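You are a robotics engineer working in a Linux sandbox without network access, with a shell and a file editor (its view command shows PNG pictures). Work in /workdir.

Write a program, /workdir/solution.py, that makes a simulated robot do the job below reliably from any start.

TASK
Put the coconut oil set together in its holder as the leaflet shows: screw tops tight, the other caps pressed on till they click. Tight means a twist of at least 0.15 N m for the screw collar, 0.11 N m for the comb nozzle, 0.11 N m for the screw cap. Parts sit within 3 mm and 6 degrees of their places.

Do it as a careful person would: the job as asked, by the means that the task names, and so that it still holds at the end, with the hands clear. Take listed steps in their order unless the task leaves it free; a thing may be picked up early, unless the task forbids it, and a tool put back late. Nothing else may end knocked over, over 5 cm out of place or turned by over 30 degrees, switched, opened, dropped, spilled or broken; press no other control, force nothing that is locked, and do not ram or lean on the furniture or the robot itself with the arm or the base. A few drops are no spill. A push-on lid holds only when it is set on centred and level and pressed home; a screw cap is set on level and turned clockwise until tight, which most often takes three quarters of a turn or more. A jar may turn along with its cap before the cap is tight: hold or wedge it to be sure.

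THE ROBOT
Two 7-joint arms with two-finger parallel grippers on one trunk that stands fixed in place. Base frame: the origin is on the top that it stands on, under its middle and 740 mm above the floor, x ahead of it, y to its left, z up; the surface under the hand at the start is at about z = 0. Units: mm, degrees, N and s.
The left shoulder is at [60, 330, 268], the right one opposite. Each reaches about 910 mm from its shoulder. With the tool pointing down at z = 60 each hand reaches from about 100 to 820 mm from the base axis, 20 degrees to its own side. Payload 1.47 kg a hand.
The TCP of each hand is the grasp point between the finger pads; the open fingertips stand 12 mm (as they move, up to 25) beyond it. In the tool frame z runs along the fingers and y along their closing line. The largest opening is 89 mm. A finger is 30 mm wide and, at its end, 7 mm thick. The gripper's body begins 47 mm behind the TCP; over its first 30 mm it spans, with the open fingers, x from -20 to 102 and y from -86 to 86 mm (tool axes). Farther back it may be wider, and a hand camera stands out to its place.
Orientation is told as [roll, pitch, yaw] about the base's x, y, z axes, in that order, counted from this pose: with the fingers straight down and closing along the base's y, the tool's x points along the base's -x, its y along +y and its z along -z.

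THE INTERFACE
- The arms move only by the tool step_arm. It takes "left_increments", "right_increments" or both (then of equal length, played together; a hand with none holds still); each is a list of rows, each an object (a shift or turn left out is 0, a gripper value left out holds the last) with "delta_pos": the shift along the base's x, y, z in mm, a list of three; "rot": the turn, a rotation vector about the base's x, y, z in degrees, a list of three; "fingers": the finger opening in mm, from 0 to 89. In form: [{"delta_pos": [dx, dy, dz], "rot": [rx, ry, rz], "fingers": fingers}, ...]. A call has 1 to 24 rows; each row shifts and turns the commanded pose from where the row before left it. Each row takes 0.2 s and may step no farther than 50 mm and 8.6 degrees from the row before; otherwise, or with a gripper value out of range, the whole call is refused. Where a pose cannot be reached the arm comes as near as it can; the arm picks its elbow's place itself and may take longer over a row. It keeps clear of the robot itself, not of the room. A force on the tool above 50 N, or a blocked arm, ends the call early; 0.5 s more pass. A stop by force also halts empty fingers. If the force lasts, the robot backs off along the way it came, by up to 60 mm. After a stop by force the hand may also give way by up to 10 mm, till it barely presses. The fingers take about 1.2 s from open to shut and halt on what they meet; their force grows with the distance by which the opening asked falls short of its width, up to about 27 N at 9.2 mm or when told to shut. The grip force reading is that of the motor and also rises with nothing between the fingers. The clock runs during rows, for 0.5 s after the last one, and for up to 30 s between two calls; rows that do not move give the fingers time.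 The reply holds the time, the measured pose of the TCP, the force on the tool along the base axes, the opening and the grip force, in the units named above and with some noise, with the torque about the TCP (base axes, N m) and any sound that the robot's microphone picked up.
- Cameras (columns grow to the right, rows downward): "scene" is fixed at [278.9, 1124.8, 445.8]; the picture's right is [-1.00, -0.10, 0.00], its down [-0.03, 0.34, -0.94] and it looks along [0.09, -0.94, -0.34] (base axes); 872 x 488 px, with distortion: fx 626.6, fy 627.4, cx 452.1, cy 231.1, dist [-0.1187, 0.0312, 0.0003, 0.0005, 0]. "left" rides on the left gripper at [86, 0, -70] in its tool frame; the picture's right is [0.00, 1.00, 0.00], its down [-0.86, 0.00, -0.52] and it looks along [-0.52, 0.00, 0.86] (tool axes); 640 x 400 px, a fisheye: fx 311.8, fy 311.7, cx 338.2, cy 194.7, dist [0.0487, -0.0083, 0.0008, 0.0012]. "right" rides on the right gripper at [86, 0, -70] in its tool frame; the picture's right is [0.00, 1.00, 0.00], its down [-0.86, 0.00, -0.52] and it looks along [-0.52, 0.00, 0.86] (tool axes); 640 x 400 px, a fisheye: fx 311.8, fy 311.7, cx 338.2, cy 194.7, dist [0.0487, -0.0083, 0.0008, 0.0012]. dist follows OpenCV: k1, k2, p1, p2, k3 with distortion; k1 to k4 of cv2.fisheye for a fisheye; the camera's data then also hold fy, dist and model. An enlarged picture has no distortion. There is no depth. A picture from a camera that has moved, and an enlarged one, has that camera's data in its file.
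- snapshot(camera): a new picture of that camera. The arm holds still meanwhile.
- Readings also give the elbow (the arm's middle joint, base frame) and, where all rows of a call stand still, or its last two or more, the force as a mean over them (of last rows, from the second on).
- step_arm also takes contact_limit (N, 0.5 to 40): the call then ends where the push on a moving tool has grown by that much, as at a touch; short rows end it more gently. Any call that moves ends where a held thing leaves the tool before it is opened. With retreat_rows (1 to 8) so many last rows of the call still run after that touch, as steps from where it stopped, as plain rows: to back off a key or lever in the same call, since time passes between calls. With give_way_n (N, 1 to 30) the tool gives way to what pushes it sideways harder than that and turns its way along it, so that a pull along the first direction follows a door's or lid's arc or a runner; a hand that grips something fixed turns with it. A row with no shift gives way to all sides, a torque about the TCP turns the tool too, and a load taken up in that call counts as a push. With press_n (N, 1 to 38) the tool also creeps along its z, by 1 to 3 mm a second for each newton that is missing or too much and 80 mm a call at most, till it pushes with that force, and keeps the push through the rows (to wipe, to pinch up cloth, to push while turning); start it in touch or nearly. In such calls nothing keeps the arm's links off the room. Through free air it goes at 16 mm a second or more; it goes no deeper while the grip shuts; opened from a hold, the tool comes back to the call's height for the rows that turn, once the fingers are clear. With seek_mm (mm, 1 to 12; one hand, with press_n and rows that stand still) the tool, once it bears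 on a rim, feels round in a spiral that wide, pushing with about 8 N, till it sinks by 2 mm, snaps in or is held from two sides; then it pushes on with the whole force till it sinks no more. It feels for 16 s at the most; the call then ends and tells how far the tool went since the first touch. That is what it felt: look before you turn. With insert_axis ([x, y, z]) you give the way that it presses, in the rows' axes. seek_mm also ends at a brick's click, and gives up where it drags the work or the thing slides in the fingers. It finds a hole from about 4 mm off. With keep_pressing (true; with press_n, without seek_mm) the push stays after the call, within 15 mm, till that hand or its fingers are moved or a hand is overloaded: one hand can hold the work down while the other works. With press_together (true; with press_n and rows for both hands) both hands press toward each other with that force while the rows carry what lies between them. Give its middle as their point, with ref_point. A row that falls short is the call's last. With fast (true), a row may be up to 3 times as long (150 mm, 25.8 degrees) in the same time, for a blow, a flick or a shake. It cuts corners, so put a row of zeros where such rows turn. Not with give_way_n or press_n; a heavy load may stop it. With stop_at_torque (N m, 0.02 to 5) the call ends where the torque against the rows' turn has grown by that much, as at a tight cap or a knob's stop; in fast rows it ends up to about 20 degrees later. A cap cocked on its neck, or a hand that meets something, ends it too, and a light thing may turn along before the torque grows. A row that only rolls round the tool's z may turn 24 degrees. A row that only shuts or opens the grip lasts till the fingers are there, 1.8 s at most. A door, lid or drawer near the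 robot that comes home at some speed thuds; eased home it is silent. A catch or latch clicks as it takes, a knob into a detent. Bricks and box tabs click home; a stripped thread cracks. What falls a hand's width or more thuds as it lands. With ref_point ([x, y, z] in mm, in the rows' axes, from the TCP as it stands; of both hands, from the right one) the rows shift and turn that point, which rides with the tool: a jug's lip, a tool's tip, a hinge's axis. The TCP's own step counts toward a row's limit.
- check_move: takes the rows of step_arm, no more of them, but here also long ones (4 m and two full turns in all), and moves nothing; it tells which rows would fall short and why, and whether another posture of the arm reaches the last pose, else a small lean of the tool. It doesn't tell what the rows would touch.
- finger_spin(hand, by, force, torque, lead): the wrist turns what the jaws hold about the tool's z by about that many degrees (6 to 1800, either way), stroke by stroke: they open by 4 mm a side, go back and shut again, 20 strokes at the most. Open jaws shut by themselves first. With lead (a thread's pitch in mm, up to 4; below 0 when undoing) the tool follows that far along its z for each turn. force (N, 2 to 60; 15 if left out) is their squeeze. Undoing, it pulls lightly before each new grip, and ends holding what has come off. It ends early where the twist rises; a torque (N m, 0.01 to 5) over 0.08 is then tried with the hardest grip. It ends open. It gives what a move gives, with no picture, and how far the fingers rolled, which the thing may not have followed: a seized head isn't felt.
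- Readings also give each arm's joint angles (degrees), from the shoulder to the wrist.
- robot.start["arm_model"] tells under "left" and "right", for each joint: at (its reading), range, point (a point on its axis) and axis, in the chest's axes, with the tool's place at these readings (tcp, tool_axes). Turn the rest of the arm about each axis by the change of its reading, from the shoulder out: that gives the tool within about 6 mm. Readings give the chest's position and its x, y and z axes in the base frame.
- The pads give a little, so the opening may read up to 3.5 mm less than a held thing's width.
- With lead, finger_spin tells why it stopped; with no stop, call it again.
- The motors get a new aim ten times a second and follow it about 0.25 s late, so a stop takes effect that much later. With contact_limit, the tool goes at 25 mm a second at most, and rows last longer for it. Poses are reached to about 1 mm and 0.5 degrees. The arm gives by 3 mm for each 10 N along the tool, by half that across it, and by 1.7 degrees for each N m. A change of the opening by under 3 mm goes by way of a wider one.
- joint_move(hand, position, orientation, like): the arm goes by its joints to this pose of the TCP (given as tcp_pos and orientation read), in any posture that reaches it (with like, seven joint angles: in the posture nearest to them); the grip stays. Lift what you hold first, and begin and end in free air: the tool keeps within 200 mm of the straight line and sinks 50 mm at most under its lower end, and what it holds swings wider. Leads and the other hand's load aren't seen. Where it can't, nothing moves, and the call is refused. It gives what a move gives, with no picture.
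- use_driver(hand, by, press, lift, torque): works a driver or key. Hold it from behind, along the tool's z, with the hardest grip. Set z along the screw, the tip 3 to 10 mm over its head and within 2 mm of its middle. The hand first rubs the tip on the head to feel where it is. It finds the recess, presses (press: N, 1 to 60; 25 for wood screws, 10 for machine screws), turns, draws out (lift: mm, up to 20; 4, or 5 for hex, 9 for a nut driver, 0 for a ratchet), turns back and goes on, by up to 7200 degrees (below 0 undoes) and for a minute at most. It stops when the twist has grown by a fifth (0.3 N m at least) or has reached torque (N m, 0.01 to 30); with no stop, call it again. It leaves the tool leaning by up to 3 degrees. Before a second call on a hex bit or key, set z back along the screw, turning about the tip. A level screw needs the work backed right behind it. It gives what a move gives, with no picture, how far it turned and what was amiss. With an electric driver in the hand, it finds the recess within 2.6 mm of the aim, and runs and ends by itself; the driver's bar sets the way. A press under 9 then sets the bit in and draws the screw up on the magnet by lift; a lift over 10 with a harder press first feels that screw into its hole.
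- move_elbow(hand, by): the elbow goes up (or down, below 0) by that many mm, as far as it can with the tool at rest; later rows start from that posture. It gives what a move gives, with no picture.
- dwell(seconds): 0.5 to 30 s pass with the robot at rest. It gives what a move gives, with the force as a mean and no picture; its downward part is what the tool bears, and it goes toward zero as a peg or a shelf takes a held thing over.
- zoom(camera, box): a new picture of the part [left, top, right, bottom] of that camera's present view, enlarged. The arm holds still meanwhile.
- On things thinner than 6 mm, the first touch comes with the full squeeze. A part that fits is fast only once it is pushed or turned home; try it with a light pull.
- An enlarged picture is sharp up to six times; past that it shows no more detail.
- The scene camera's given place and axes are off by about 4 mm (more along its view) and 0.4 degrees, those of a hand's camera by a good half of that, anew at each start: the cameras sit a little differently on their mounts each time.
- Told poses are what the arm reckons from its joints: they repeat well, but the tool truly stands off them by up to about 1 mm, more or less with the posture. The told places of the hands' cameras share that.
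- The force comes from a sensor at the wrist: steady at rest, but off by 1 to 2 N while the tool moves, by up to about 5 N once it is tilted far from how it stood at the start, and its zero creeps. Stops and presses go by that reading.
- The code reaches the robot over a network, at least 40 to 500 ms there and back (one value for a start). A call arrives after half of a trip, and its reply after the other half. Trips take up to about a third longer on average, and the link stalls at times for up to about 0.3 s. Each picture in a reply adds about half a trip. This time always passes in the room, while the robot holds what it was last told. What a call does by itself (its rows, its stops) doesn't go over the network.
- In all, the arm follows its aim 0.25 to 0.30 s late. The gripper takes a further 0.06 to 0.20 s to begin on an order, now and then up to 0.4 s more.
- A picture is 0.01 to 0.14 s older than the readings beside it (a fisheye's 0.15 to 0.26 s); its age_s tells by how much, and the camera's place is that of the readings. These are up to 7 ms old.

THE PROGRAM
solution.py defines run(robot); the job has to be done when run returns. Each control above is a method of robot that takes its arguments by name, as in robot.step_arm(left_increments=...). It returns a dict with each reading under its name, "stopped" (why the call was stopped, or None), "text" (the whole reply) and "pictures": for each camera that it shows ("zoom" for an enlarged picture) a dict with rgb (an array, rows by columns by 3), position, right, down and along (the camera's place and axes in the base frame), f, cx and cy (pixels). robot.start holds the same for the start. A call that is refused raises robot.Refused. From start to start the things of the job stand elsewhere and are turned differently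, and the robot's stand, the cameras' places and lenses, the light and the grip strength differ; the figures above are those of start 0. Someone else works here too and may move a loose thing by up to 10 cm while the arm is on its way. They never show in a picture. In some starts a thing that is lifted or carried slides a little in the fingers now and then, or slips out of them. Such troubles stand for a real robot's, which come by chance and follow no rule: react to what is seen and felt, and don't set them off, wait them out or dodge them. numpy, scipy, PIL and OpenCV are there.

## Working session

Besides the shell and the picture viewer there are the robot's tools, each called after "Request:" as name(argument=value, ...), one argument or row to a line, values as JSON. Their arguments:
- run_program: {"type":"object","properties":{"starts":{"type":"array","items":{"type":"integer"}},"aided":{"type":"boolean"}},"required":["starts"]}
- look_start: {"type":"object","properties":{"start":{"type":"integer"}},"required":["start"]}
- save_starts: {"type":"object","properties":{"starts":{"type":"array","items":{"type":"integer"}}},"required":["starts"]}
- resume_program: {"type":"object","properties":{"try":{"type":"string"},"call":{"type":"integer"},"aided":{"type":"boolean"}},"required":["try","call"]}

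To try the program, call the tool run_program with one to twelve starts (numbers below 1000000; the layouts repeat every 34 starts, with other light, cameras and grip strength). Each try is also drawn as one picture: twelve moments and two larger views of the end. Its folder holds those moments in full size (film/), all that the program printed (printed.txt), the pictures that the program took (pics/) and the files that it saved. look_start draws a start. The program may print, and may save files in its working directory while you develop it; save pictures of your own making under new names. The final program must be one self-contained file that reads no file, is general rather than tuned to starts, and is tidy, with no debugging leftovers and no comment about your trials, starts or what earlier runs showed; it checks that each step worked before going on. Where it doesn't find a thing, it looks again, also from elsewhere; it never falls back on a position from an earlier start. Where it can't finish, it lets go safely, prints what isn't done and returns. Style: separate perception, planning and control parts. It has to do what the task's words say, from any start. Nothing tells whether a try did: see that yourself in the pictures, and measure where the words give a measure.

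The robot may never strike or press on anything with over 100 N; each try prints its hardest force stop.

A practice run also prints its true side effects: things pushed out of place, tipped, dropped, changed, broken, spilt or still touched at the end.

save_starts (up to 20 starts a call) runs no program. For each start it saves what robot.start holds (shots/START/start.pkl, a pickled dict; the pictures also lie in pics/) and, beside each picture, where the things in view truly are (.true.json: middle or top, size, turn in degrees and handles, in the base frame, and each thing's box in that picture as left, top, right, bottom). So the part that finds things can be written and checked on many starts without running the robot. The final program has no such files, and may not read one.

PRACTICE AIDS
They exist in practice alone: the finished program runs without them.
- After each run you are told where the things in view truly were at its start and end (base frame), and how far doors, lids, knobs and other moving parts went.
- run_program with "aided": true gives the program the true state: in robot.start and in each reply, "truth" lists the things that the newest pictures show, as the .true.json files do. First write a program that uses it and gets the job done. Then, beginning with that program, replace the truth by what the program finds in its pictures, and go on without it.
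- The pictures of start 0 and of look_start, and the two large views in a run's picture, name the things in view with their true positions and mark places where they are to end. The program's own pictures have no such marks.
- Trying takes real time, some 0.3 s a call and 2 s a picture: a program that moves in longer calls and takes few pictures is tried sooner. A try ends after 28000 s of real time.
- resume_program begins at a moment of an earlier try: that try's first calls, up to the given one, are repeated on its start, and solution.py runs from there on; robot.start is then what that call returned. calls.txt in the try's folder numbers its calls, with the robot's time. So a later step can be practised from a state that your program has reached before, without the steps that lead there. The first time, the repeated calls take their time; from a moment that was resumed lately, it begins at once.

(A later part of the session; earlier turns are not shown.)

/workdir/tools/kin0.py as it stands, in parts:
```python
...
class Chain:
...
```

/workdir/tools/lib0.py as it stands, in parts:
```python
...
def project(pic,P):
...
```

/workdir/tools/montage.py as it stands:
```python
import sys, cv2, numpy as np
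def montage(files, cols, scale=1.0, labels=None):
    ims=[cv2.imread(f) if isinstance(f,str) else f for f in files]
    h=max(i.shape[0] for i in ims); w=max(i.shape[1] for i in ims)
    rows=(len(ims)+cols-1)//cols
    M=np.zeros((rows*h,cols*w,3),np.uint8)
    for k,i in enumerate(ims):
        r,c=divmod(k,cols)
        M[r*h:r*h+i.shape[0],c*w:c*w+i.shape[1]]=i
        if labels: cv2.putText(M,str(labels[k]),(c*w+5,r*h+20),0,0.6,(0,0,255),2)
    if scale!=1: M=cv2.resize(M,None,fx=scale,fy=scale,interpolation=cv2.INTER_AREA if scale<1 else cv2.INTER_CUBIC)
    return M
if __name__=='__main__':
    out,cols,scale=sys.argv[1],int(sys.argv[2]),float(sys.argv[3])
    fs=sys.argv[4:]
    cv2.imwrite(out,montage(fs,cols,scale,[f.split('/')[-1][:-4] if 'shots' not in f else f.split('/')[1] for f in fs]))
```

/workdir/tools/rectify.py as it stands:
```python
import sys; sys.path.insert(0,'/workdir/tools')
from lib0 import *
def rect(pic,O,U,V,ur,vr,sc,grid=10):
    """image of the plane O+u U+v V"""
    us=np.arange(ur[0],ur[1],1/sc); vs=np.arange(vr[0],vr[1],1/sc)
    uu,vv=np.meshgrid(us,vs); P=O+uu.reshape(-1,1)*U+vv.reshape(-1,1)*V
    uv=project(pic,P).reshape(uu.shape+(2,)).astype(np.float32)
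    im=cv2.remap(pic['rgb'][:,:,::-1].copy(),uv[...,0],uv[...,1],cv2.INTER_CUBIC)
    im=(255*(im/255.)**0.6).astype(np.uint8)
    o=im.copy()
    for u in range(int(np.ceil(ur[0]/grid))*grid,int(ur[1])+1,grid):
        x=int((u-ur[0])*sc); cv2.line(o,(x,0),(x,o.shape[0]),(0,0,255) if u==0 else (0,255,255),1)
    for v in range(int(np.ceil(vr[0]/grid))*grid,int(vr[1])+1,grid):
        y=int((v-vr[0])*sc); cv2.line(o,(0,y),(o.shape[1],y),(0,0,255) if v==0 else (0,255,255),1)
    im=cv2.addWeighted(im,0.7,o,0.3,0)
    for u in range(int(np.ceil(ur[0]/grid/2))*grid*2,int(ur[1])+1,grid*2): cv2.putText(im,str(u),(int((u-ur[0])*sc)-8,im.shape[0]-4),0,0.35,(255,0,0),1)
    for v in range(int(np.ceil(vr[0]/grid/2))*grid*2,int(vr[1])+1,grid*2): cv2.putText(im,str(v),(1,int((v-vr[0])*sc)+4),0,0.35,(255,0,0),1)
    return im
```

View /workdir/view/m1.png

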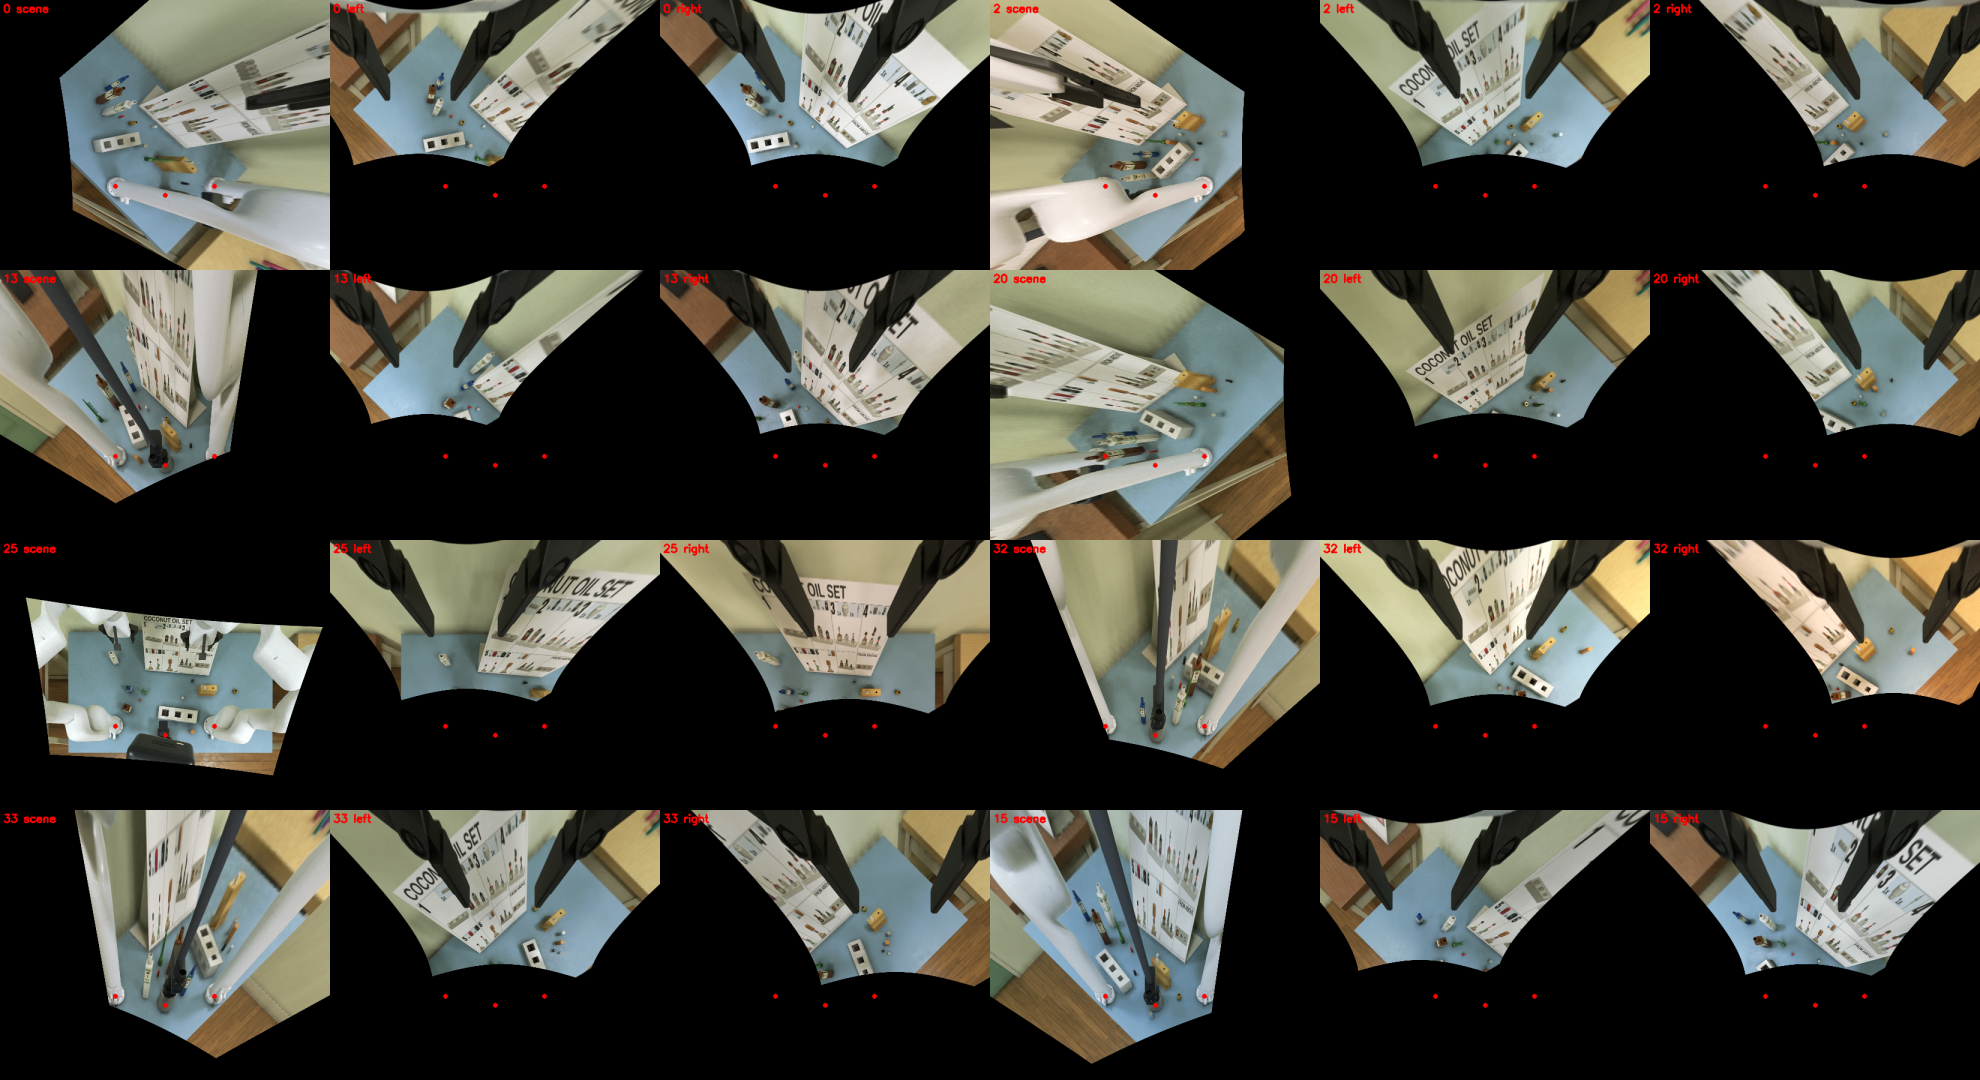

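```bash
cd /workdir; python3 - <<'E'
import sys; sys.path.insert(0,'/workdir/tools')
from rectify import *; from montage import montage; from kin0 import *
o,am=pickle.load(open('runs/007_start20/geo2.pkl','rb'))
X,Y,Z=np.eye(3)
C=Chain(am['right'],np.array([0,0,268.1]))
def draw(im,pic,O,U,V,ur,vr,sc):
    t,T,P,A=C.fk(pic['state']['right_joint angles'])
    for p in list(P[0])+[t[0]]:
        cv2.circle(im,(int(((p-O)@U-ur[0])*sc),int(((p-O)@V-vr[0])*sc)),3,(0,0,255),-1)
    print(P[0].round())
    return im
a=(o[0],np.array([60,-330,0.]),X,-Z,(-200,440),(-720,20),1.2); i1=draw(rect(*a,grid=20),*a)
a=(o[2],np.array([60,-330,0.]),X,-Z,(-200,200),(-720,20),1.2); i2=draw(rect(*a,grid=20),*a)
a=(o[0],np.array([0,0,0.]),X,-Z,(-300,160),(-720,20),1.2); i3=rect(*a,grid=20)
cv2.imwrite('view/m1.png',np.hstack([i1,i2,i3]))
d=pickle.load(open('shots/25/start.pkl','rb'))
ims=[rect(d['pictures']['scene'],np.array([0,0,90.]),-Y,-X,(-120,120),(-120,120),2.4)]
for s,U in ((33,Y),(15,Y),(9,X)):
    d=pickle.load(open(f'shots/{s}/start.pkl','rb')); ims.append(rect(d['pictures']['scene'],np.array([0,0,0.]),U,-Z,(-120,120),(-200,40),2.4))
ims[3]=rect(o[0],np.array([0,0,0.]),X,-Z,(-120,120),(-200,40),2.4)
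ims.append(rect(o[7],np.array([0,0,90.]),-Y,-X,(-120,120),(-120,120),2.4))
o1,_=pickle.load(open('runs/006_start1/geo2.pkl','rb')); ims.append(rect(o1[0],np.array([0,0,0.]),X,-Z,(-120,120),(-200,40),2.4))
cv2.imwrite('view/m2.png',montage(ims,3))
E
```

```text
[[  60. -330.  268.]
 [  60. -330.  268.]
 [ -77. -330.  527.]
 [ -31. -330.  552.]
 [ 304. -330.  446.]
 [ 304. -330.  446.]
 [ 380. -330.  349.]]
[[  60. -330.  268.]
 [  60. -330.  268.]
 [  57. -260.  553.]
 [  57. -311.  565.]
 [  58. -624.  406.]
 [  58. -624.  406.]
 [  59. -700.  309.]]
```

View /workdir/view/m1.png

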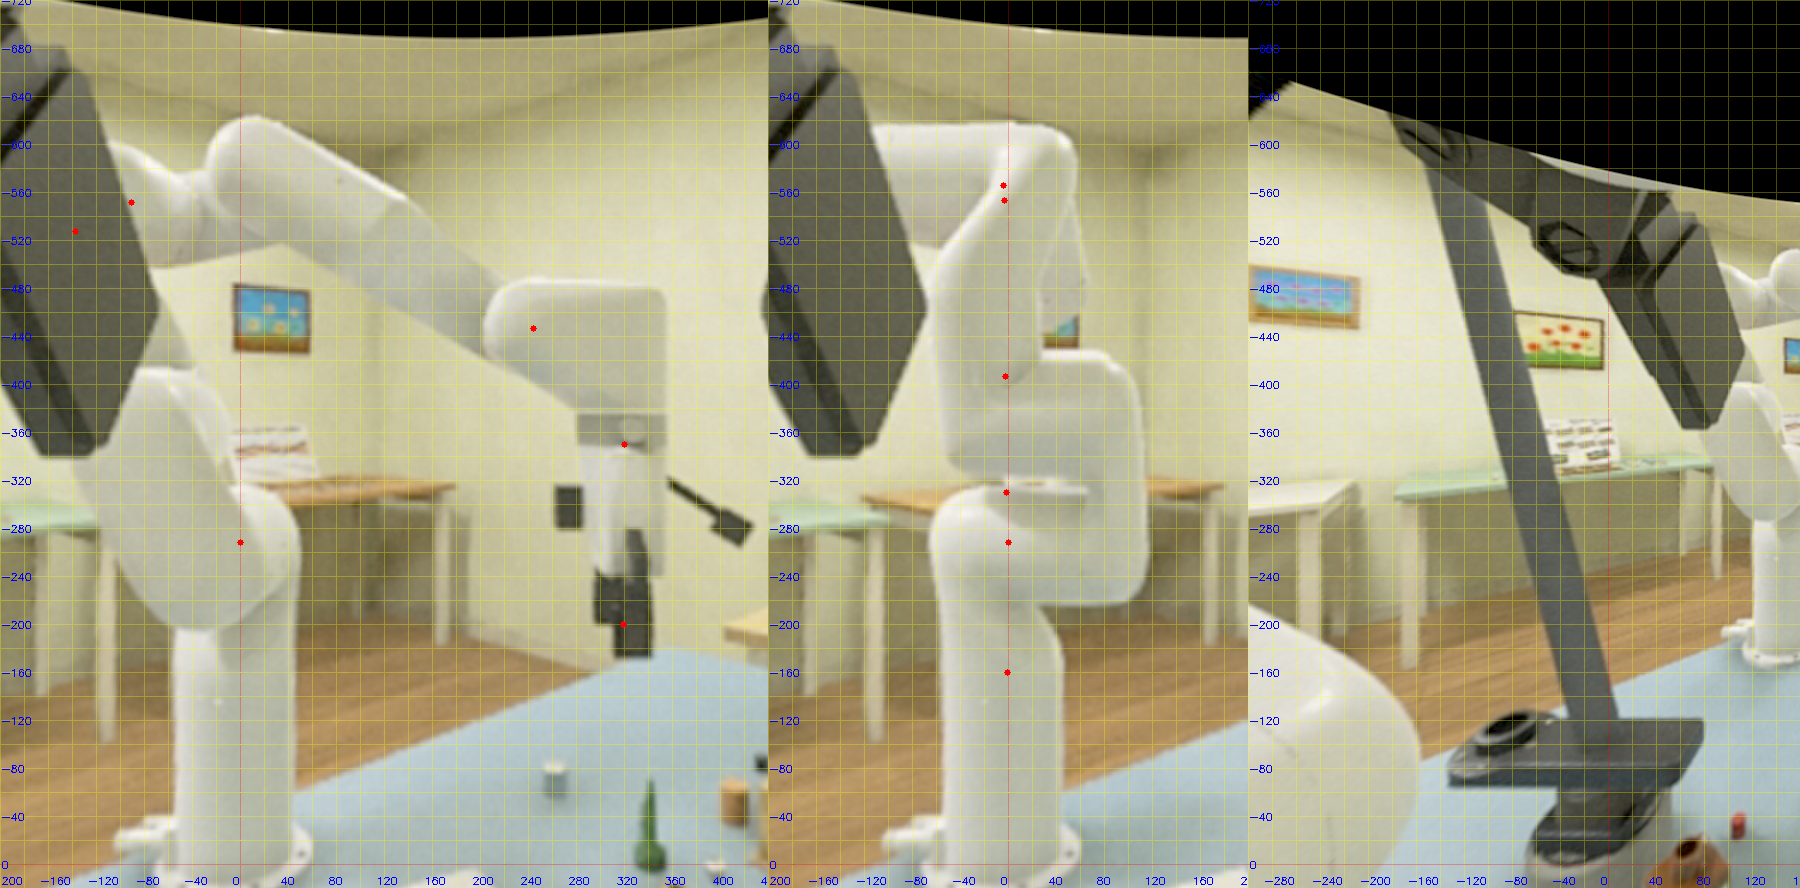

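View /workdir/view/m2.png

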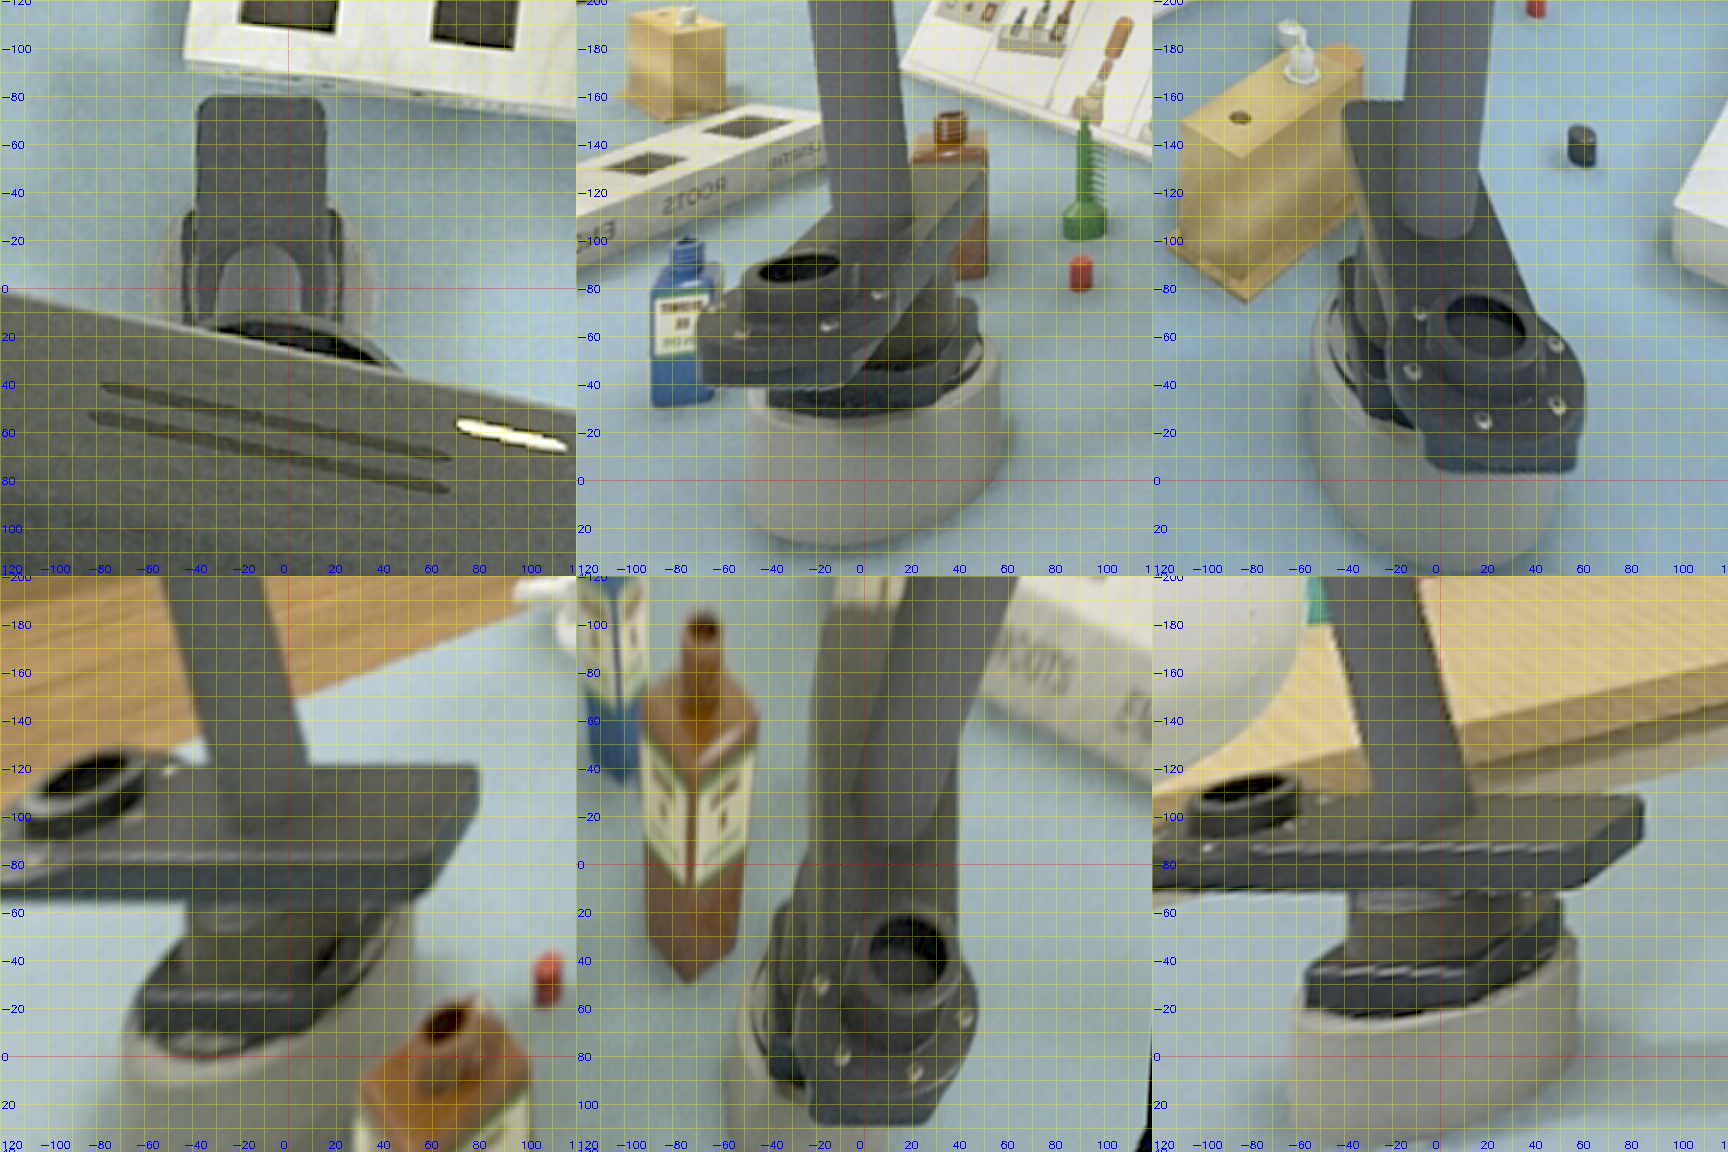

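```bash
mkdir -p /workdir/src; cd /workdir
cat > src/10_geometry.py <<'E'


# ======================================================================================
# Geometry
# ======================================================================================

UP = np.array([0.0, 0.0, 1.0])
FINGERS_DOWN = np.diag([-1.0, 1.0, -1.0])


def unit(v):
    v = np.asarray(v, float)
    return v / (np.linalg.norm(v, axis=-1, keepdims=True) + 1e-12)


def wrap(angle, period=360.0):
    return (angle + period / 2) % period - period / 2


def heading(v):
    return np.degrees(np.arctan2(v[..., 1], v[..., 0]))


def level(angle):
    """The horizontal unit vector with this heading."""
    return np.array([np.cos(np.radians(angle)), np.sin(np.radians(angle)), 0.0])


def turn(vector):
    """The rotation matrix of a rotation vector in degrees."""
    return Rotation.from_rotvec(vector, degrees=True).as_matrix()


def turn_vector(matrix):
    return Rotation.from_matrix(matrix).as_rotvec(degrees=True)


class Pose:
    """A rigid placement; `a @ b` chains two of them, `a @ points` moves points."""

    def __init__(self, p=(0, 0, 0), R=None):
        self.p = np.array(p, float)
        self.R = np.eye(3) if R is None else np.array(R, float)

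    @classmethod
    def upright(cls, p, yaw=0.0):
        return cls(p, turn(UP * yaw))

    @classmethod
    def tool(cls, p, facing, lean=0.0):
        """Fingers down with the camera towards `facing`; a lean > 0 lifts the camera."""
        return cls(p, turn(UP * (facing + 180)) @ turn([0, lean, 0]) @ FINGERS_DOWN)

    @classmethod
    def from_reading(cls, position, orientation):
        return cls(position, Rotation.from_euler("xyz", orientation, degrees=True).as_matrix() @ FINGERS_DOWN)

    def reading(self):
        return self.p.tolist(), Rotation.from_matrix(self.R @ FINGERS_DOWN).as_euler("xyz", degrees=True).tolist()

    def __matmul__(self, other):
        if isinstance(other, Pose):
            return Pose(self.R @ other.p + self.p, self.R @ other.R)
        return np.asarray(other, float) @ self.R.T + self.p

    def inverse(self):
        return Pose(-self.R.T @ self.p, self.R.T)

    def shifted(self, by):
        return Pose(self.p + by, self.R)

    def turned(self, vector, about):
        rotation = turn(vector)
        return Pose(about + rotation @ (self.p - about), rotation @ self.R)

    @property
    def yaw(self):
        return float(heading(self.R[:, 0]))

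    @property
    def tilt(self):
        return float(np.degrees(np.arccos(np.clip(self.R[2, 2], -1, 1))))


class Box:
    """A box that stands on its pose's origin."""

    def __init__(self, pose, size, pad=0.0):
        self.half = np.array(size, float) / 2
        self.pose, self.pad = pose @ Pose(UP * self.half[2]), pad

    def distance(self, points):
        d = np.abs((points - self.pose.p) @ self.pose.R) - self.half
        return np.linalg.norm(np.maximum(d, 0), axis=-1) + np.minimum(d.max(-1), 0) - self.pad

    def outline(self):
        return self.pose @ (np.array(list(itertools.product((-1, 1), repeat=3))) * self.half)


class Cylinder:
    """A cylinder round its pose's z, between two heights."""

    def __init__(self, pose, radius, low, high, pad=0.0):
        self.pose, self.radius, self.low, self.high, self.pad = pose, radius, low, high, pad

    def distance(self, points):
        local = (points - self.pose.p) @ self.pose.R
        out = np.hypot(local[..., 0], local[..., 1]) - self.radius
        over = np.maximum(self.low - local[..., 2], local[..., 2] - self.high)
        return np.hypot(np.maximum(out, 0), np.maximum(over, 0)) + np.minimum(np.maximum(out, over), 0) - self.pad

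    def outline(self):
        return self.pose @ [self.radius * level(a) + UP * z for z in (self.low, self.high) for a in range(0, 360, 30)]


class Capsule:
    def __init__(self, a, b, radius, pad=0.0):
        self.a, self.b, self.radius, self.pad = np.array(a, float), np.array(b, float), radius, pad

    def distance(self, points):
        return segment_distance(points, self.a, self.b) - self.radius - self.pad

    def outline(self):
        ball = unit([v for v in itertools.product((-1, 0, 1), repeat=3) if any(v)]) * self.radius
        return np.vstack([self.a + ball, self.b + ball])


class Hull:
    """The convex hull of some corners."""

    def __init__(self, corners, pad=0.0):
        self.corners, self.pad = np.array(corners, float), pad
        self.faces = np.unique(ConvexHull(self.corners).equations.round(6), axis=0)

    def distance(self, points):
        return (points @ self.faces[:, :3].T + self.faces[:, 3]).max(-1) - self.pad

    def outline(self):
        return self.corners


def segment_distance(points, a, b):
    along, offset = b - a, points - a
    share = np.clip((offset * along).sum(-1) / ((along * along).sum(-1) + 1e-9), 0, 1)
    return np.linalg.norm(offset - share[..., None] * along, axis=-1)
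E
cat > src/20_robot.py <<'E'


# ======================================================================================
# The robot's own shape and kinematics
# ======================================================================================

HANDS = ("left", "right")
FULL_OPENING = 89.0
PALM = -48.0
FINGER_HALF_WIDTH = 15.0
SELF_GAP = 12.0


def fingertip(opening):
    """How far the fingertips stand beyond the TCP; they swing on 55 mm links."""
    return float(np.sqrt(55.0 ** 2 - (opening / 2 - 9.0) ** 2) - 30.0)


@functools.lru_cache(maxsize=None)
def hand_balls(opening):
    """Balls (x, y, z, radius) that fill the gripper, in the tool frame."""
    tip, half = fingertip(opening), opening / 2
    pivot = np.array([half + 14, tip - 46])
    knuckle = np.array([np.interp(opening, [0, 40, 60, 89], [44, 62, 69, 78]),
                        np.interp(opening, [0, 40, 60, 89], [-42, -50, -57, -69])])
    balls = []
    for side in (-1, 1):
        balls += [(x, side * (half + 3.5), tip - z, 3.5) for x in (-12, -6, 0, 6, 12) for z in (3.5, 9)]
        balls += [(x, side * (half + 7.5), tip - z, 7.5) for x in (-9, 0, 9) for z in (17, 27, 37, 46)]
        balls += [(0, side * y, z, 10) for y, z in np.linspace(pivot, knuckle, 4)[1:]]
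        balls += [(0, side * (knuckle[0] + 45) / 2, (knuckle[1] - 85) / 2, 10)]
        balls += [(x, side * y, PALM - 10, 10) for x in (-14, 14) for y in (8, 25, 42)]
        balls += [(0, side * 26, -80, 28), (0, side * 20, -105, 34), (0, side * 13, -132, 38)]
        balls += [(-43, side * 7, z, 18) for z in (-96, -112)]
    balls += [(0, 0, z, 40) for z in (-160, -190, -220, -250)] + [(0, 44, -172, 14), (93, 0, -85, 19)]
    balls += [(x, 0, z, 8) for x, z in np.linspace((42, -125), (78, -100), 4)]
    return np.array(balls, float)


def stand_solids(shoulders):
    """The mast between the arms and the arms' fixed columns."""
    mast = Pose((0, 10, 0))
    solids = [Cylinder(mast, 52, 0, 52, SELF_GAP), Cylinder(mast, 40, 0, 80, SELF_GAP),
              Box(mast.shifted([-20, 0, 76]), (194, 66, 26), SELF_GAP),
              Cylinder(mast.shifted([-80, 0, 0]), 38, 76, 114, SELF_GAP),
              Capsule((-12, 10, 98), (-230, 10, 990), 20, SELF_GAP)]
    for x, y, _ in shoulders:
        foot = Pose((x, y, 0))
        solids += [Cylinder(foot, 49, 0, 230, SELF_GAP), Cylinder(foot, 64, 0, 12, SELF_GAP),
                   Box(foot.shifted([-75, 0, 5]), (64, 56, 38), SELF_GAP)]
    return solids


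class Chain:
    """One arm's kinematics; joint angles come in batches, one posture a row."""

    def __init__(self, model, chest):
        self.at = np.array(model["at"], float)
        self.low, self.high = np.array(model["range"], float).T
        self.points = chest @ model["point"]
        self.axes = unit(model["axis"]) @ chest.R.T
        self.tool = chest @ Pose(model["tcp"], Rotation.from_matrix(np.transpose(model["tool_axes"])).as_matrix())
        self.skews = np.array([np.cross(np.eye(3), axis) for axis in self.axes])
        self.shoulder = self.points[0]
        self.sense = float(np.sign(self.axes[0, 2]))

    def forward(self, q):
        """The tool's positions and axes, and a point on and the axis of every joint."""
        angles = np.radians(np.atleast_2d(q) - self.at)[..., None, None]
        R, t = np.tile(np.eye(3), (len(angles), 1, 1)), np.zeros((len(angles), 3))
        points, axes = [], []
        for i, skew in enumerate(self.skews):
            points.append(R @ self.points[i] + t)
            axes.append(R @ self.axes[i])
            R = R @ (np.eye(3) + np.sin(angles[:, i]) * skew + (1 - np.cos(angles[:, i])) * (skew @ skew))
            t = points[-1] - R @ self.points[i]
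        return R @ self.tool.p + t, R @ self.tool.R, np.stack(points, 1), np.stack(axes, 1)

    def pose(self, q):
        p, R = self.forward(q)[:2]
        return Pose(p[0], R[0])

    def solve(self, p, R, seeds, rounds=25):
        """The postures nearest to the seeds that bring the tool to p and R, and which do."""
        q = np.array(np.atleast_2d(seeds), float)
        for done in range(rounds + 1):
            at, axes_now, points, axes = self.forward(q)
            miss = np.c_[(p - at) / 300, Rotation.from_matrix(R @ axes_now.transpose(0, 2, 1)).as_rotvec()]
            reached = np.linalg.norm(miss, axis=1) < 1e-3
            if done == rounds or reached.all():
                return q, reached
            J = np.concatenate([np.cross(axes, at[:, None] - points) / 300, axes], 2)
            step = np.degrees(J @ np.linalg.solve(J.transpose(0, 2, 1) @ J + 2e-4 * np.eye(6), miss[..., None]))[..., 0]
            q = np.clip(q + step * np.minimum(1, 20 / (np.abs(step).max(1, keepdims=True) + 1e-9)),
                        self.low + 4, self.high - 4)

    def seed(self, pose, swing=0.0):
        """A first guess with the elbow up, or swung to one side."""
        wrist = pose.p - 247 * pose.R[:, 2] - self.shoulder
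        azimuth = heading(wrist)
        outward, rise = np.hypot(*wrist[:2]) - 76, wrist[2]
        span = np.clip(np.hypot(outward, rise), 150, 640)
        lean = 90 - np.degrees(np.arctan2(rise, outward) + np.arccos((298 ** 2 + span ** 2 - 351 ** 2) / (596 * span)))
        bend = 180 - np.degrees(np.arccos((298 ** 2 + 351 ** 2 - span ** 2) / (596 * 351)))
        q = np.array([0, lean - 10, 0, min(bend + 23, 176), 0, 167 - lean - bend, 0], float)
        facing = heading(np.cross(pose.R[:, 1], -UP))
        q[[0, 2, 6]] = self.sense * np.array([wrap(azimuth + swing), -swing, -wrap(facing - azimuth)])
        return np.clip(q, self.low + 4, self.high - 4)

    def links(self, q):
        """The tool's positions and axes, and the links as capsules (ends, ends, radii), shoulder first."""
        p, R, points, axes = self.forward(q)
        shoulder, elbow, wrist = points[:, 0], points[:, 3], points[:, 4]
        side, hinge, nod = axes[:, 1], axes[:, 3], axes[:, 5]
        upper, fore = unit(points[:, 2] - shoulder), axes[:, 4]
        fore = fore * np.sign(((wrist - elbow) * fore).sum(1, keepdims=True))
        corners = [shoulder - 16 * side, shoulder + 65 * side, shoulder + 65 * side + 110 * upper,
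                   shoulder + 110 * upper, shoulder + 200 * upper - 15 * hinge, elbow + 8 * hinge,
                   elbow - 80 * hinge, wrist - 270 * fore - 10 * hinge, wrist - 130 * fore, wrist - 28 * nod,
                   wrist + 28 * nod, p - 247 * R[:, :, 2]]
        radii = np.array([52, 52, 50, 48, 48, 48, 50, 44, 44, 43, 41], float)
        corners = np.stack(corners, 1)
        return p, R, (corners[:, :-1], corners[:, 1:], radii)

    def solids(self, q, opening):
        """The whole arm in one posture, as an obstacle."""
        p, R, (starts, ends, radii) = self.links(q)
        tool = Pose(p[0], R[0])
        wide = max(52.0, opening / 2 + 45)
        hand = [((0, 0, -247), (0, 0, -80), 54), ((40, 0, -125), (93, 0, -85), 20), ((0, 0, -80), (0, 0, 10), 25),
                ((0, 25 - wide, -55), (0, wide - 25, -55), 28)]
        hand += [((0, y, -40), (0, y, 10), 18) for y in (-opening / 2 - 7, opening / 2 + 7)]
        return ([Capsule(a, b, r, SELF_GAP) for a, b, r in zip(starts[0], ends[0], radii)]
                + [Capsule(tool @ a, tool @ b, r, SELF_GAP) for a, b, r in hand])
E
cat > src/00_head.py <<'E'
"""Puts the coconut oil set together in its holder."""

import functools
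import heapq
import itertools

import cv2
import numpy as np
from scipy import ndimage
from scipy.optimize import least_squares, minimize
from scipy.spatial import ConvexHull
from scipy.spatial.transform import Rotation
E
cat > tools/build.py <<'E'
import sys,glob,os
def source(): return ''.join(open(f).read() for f in sorted(glob.glob('/workdir/src/*.py')))
if __name__=='__main__':
    s=source()
    for f in sys.argv[1:]: s+='\n\n'+open(f).read()
    open('/workdir/solution.py','w').write(s); compile(s,'solution.py','exec'); print(len(s.splitlines()),'lines')
E
cat > tools/dev.py <<'E'
import sys,glob,pickle,json,time
sys.path.insert(0,'/workdir/tools')
from montage import montage
for _f in sorted(glob.glob('/workdir/src/*.py')): exec(compile(open(_f).read(),_f,'exec'),globals())
np.set_printoptions(precision=2,suppress=True,linewidth=160)
def start(s): return pickle.load(open(f'/workdir/shots/{s}/start.pkl','rb'))
def truth(s):
    T={}
    for c in ('scene','left','right'):
        for t in json.load(open(f'/workdir/shots/{s}/pics/000_{c}.true.json'))['things']: T[t['name']]=t
    return T
LAYOUTS=[s for s in range(34) if s!=4]
E
python3 - <<'E'
import sys; sys.path.insert(0,'/workdir/tools')
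from dev import *
from lib0 import project
def over(pic,st,am):
    im=pic['rgb'][:,:,::-1].copy()
    ch={h:Chain(am[h],Pose(st['chest position'])) for h in HANDS}
    def hull(P,col):
        if ((P-pic['position'])@pic['along']).min()<60: return
        cv2.polylines(im,[cv2.convexHull(project(pic,P).astype(np.int32))],True,col,1)
    for s in stand_solids([c.shoulder for c in ch.values()]): hull(s.outline(),(0,255,255))
    for h in HANDS:
        q=st[h+'_joint angles']
        for s in ch[h].solids(q,89)[:11]: hull(s.outline(),(0,0,255))
        T=ch[h].pose(q)
        for b in hand_balls(89.): hull(Capsule(T@b[:3],T@b[:3],b[3]).outline(),(0,255,0))
    return im
ims=[]
for s in (25,6,13):
    d=start(s); ims.append(over(d['pictures']['scene'],d,d['arm_model']))
o,am=pickle.load(open('runs/006_start1/geo2.pkl','rb')); ims.append(over(o[1],o[1]['state'],am))
cv2.imwrite('view/m1.png',montage(ims,2))
d=start(0)
for h in HANDS:
    c=Chain(d['arm_model'][h],Pose(d['chest position']))
    for p,f in (([400,100,50],30),([300,-100,300],-100),([700,200,20],100)):
        T=Pose.tool(p,f); print(h,c.seed(T),c.solve(T.p,T.R,c.seed(T)))
print(Pose.tool([0,0,0],0,30).R)
E
```

```text
left [ 34.07   8.1    0.   141.37   0.    30.54  64.07] (array([[ 34.07,   7.91,   0.  , 141.26,   0.01,  30.83,  64.07]]), array([ True]))
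left [ 60.84   2.7    0.   102.25   0.    75.06 -39.16] (array([[ 60.84,   2.53,   0.  , 102.15,   0.  ,  75.31, -39.16]]), array([ True]))
left [ 11.48  50.35   0.    77.71   0.    51.95 111.48] (array([[ 11.48,  50.21,   0.  ,  77.57,  -0.  ,  52.22, 111.48]]), array([ True]))
right [ 51.68  28.71  -0.   109.77   0.    41.52  21.68] (array([[ 51.69,  28.56,   0.  , 109.65,  -0.  ,  41.79,  21.68]]), array([ True]))
right [ 43.81 -28.5   -0.   132.12   0.    76.38 143.81] (array([[ 43.81, -28.71,   0.01, 132.07,  -0.  ,  76.65, 143.81]]), array([ True]))
right [ 39.64  69.72  -0.    42.17   0.    68.11 -60.36] (array([[ 39.64,  80.7 ,   0.03,  22.17,  -0.03,  74.58, -60.35]]), array([False]))
[[ 0.87 -0.    0.5 ]
 [-0.   -1.   -0.  ]
 [ 0.5   0.   -0.87]]
```

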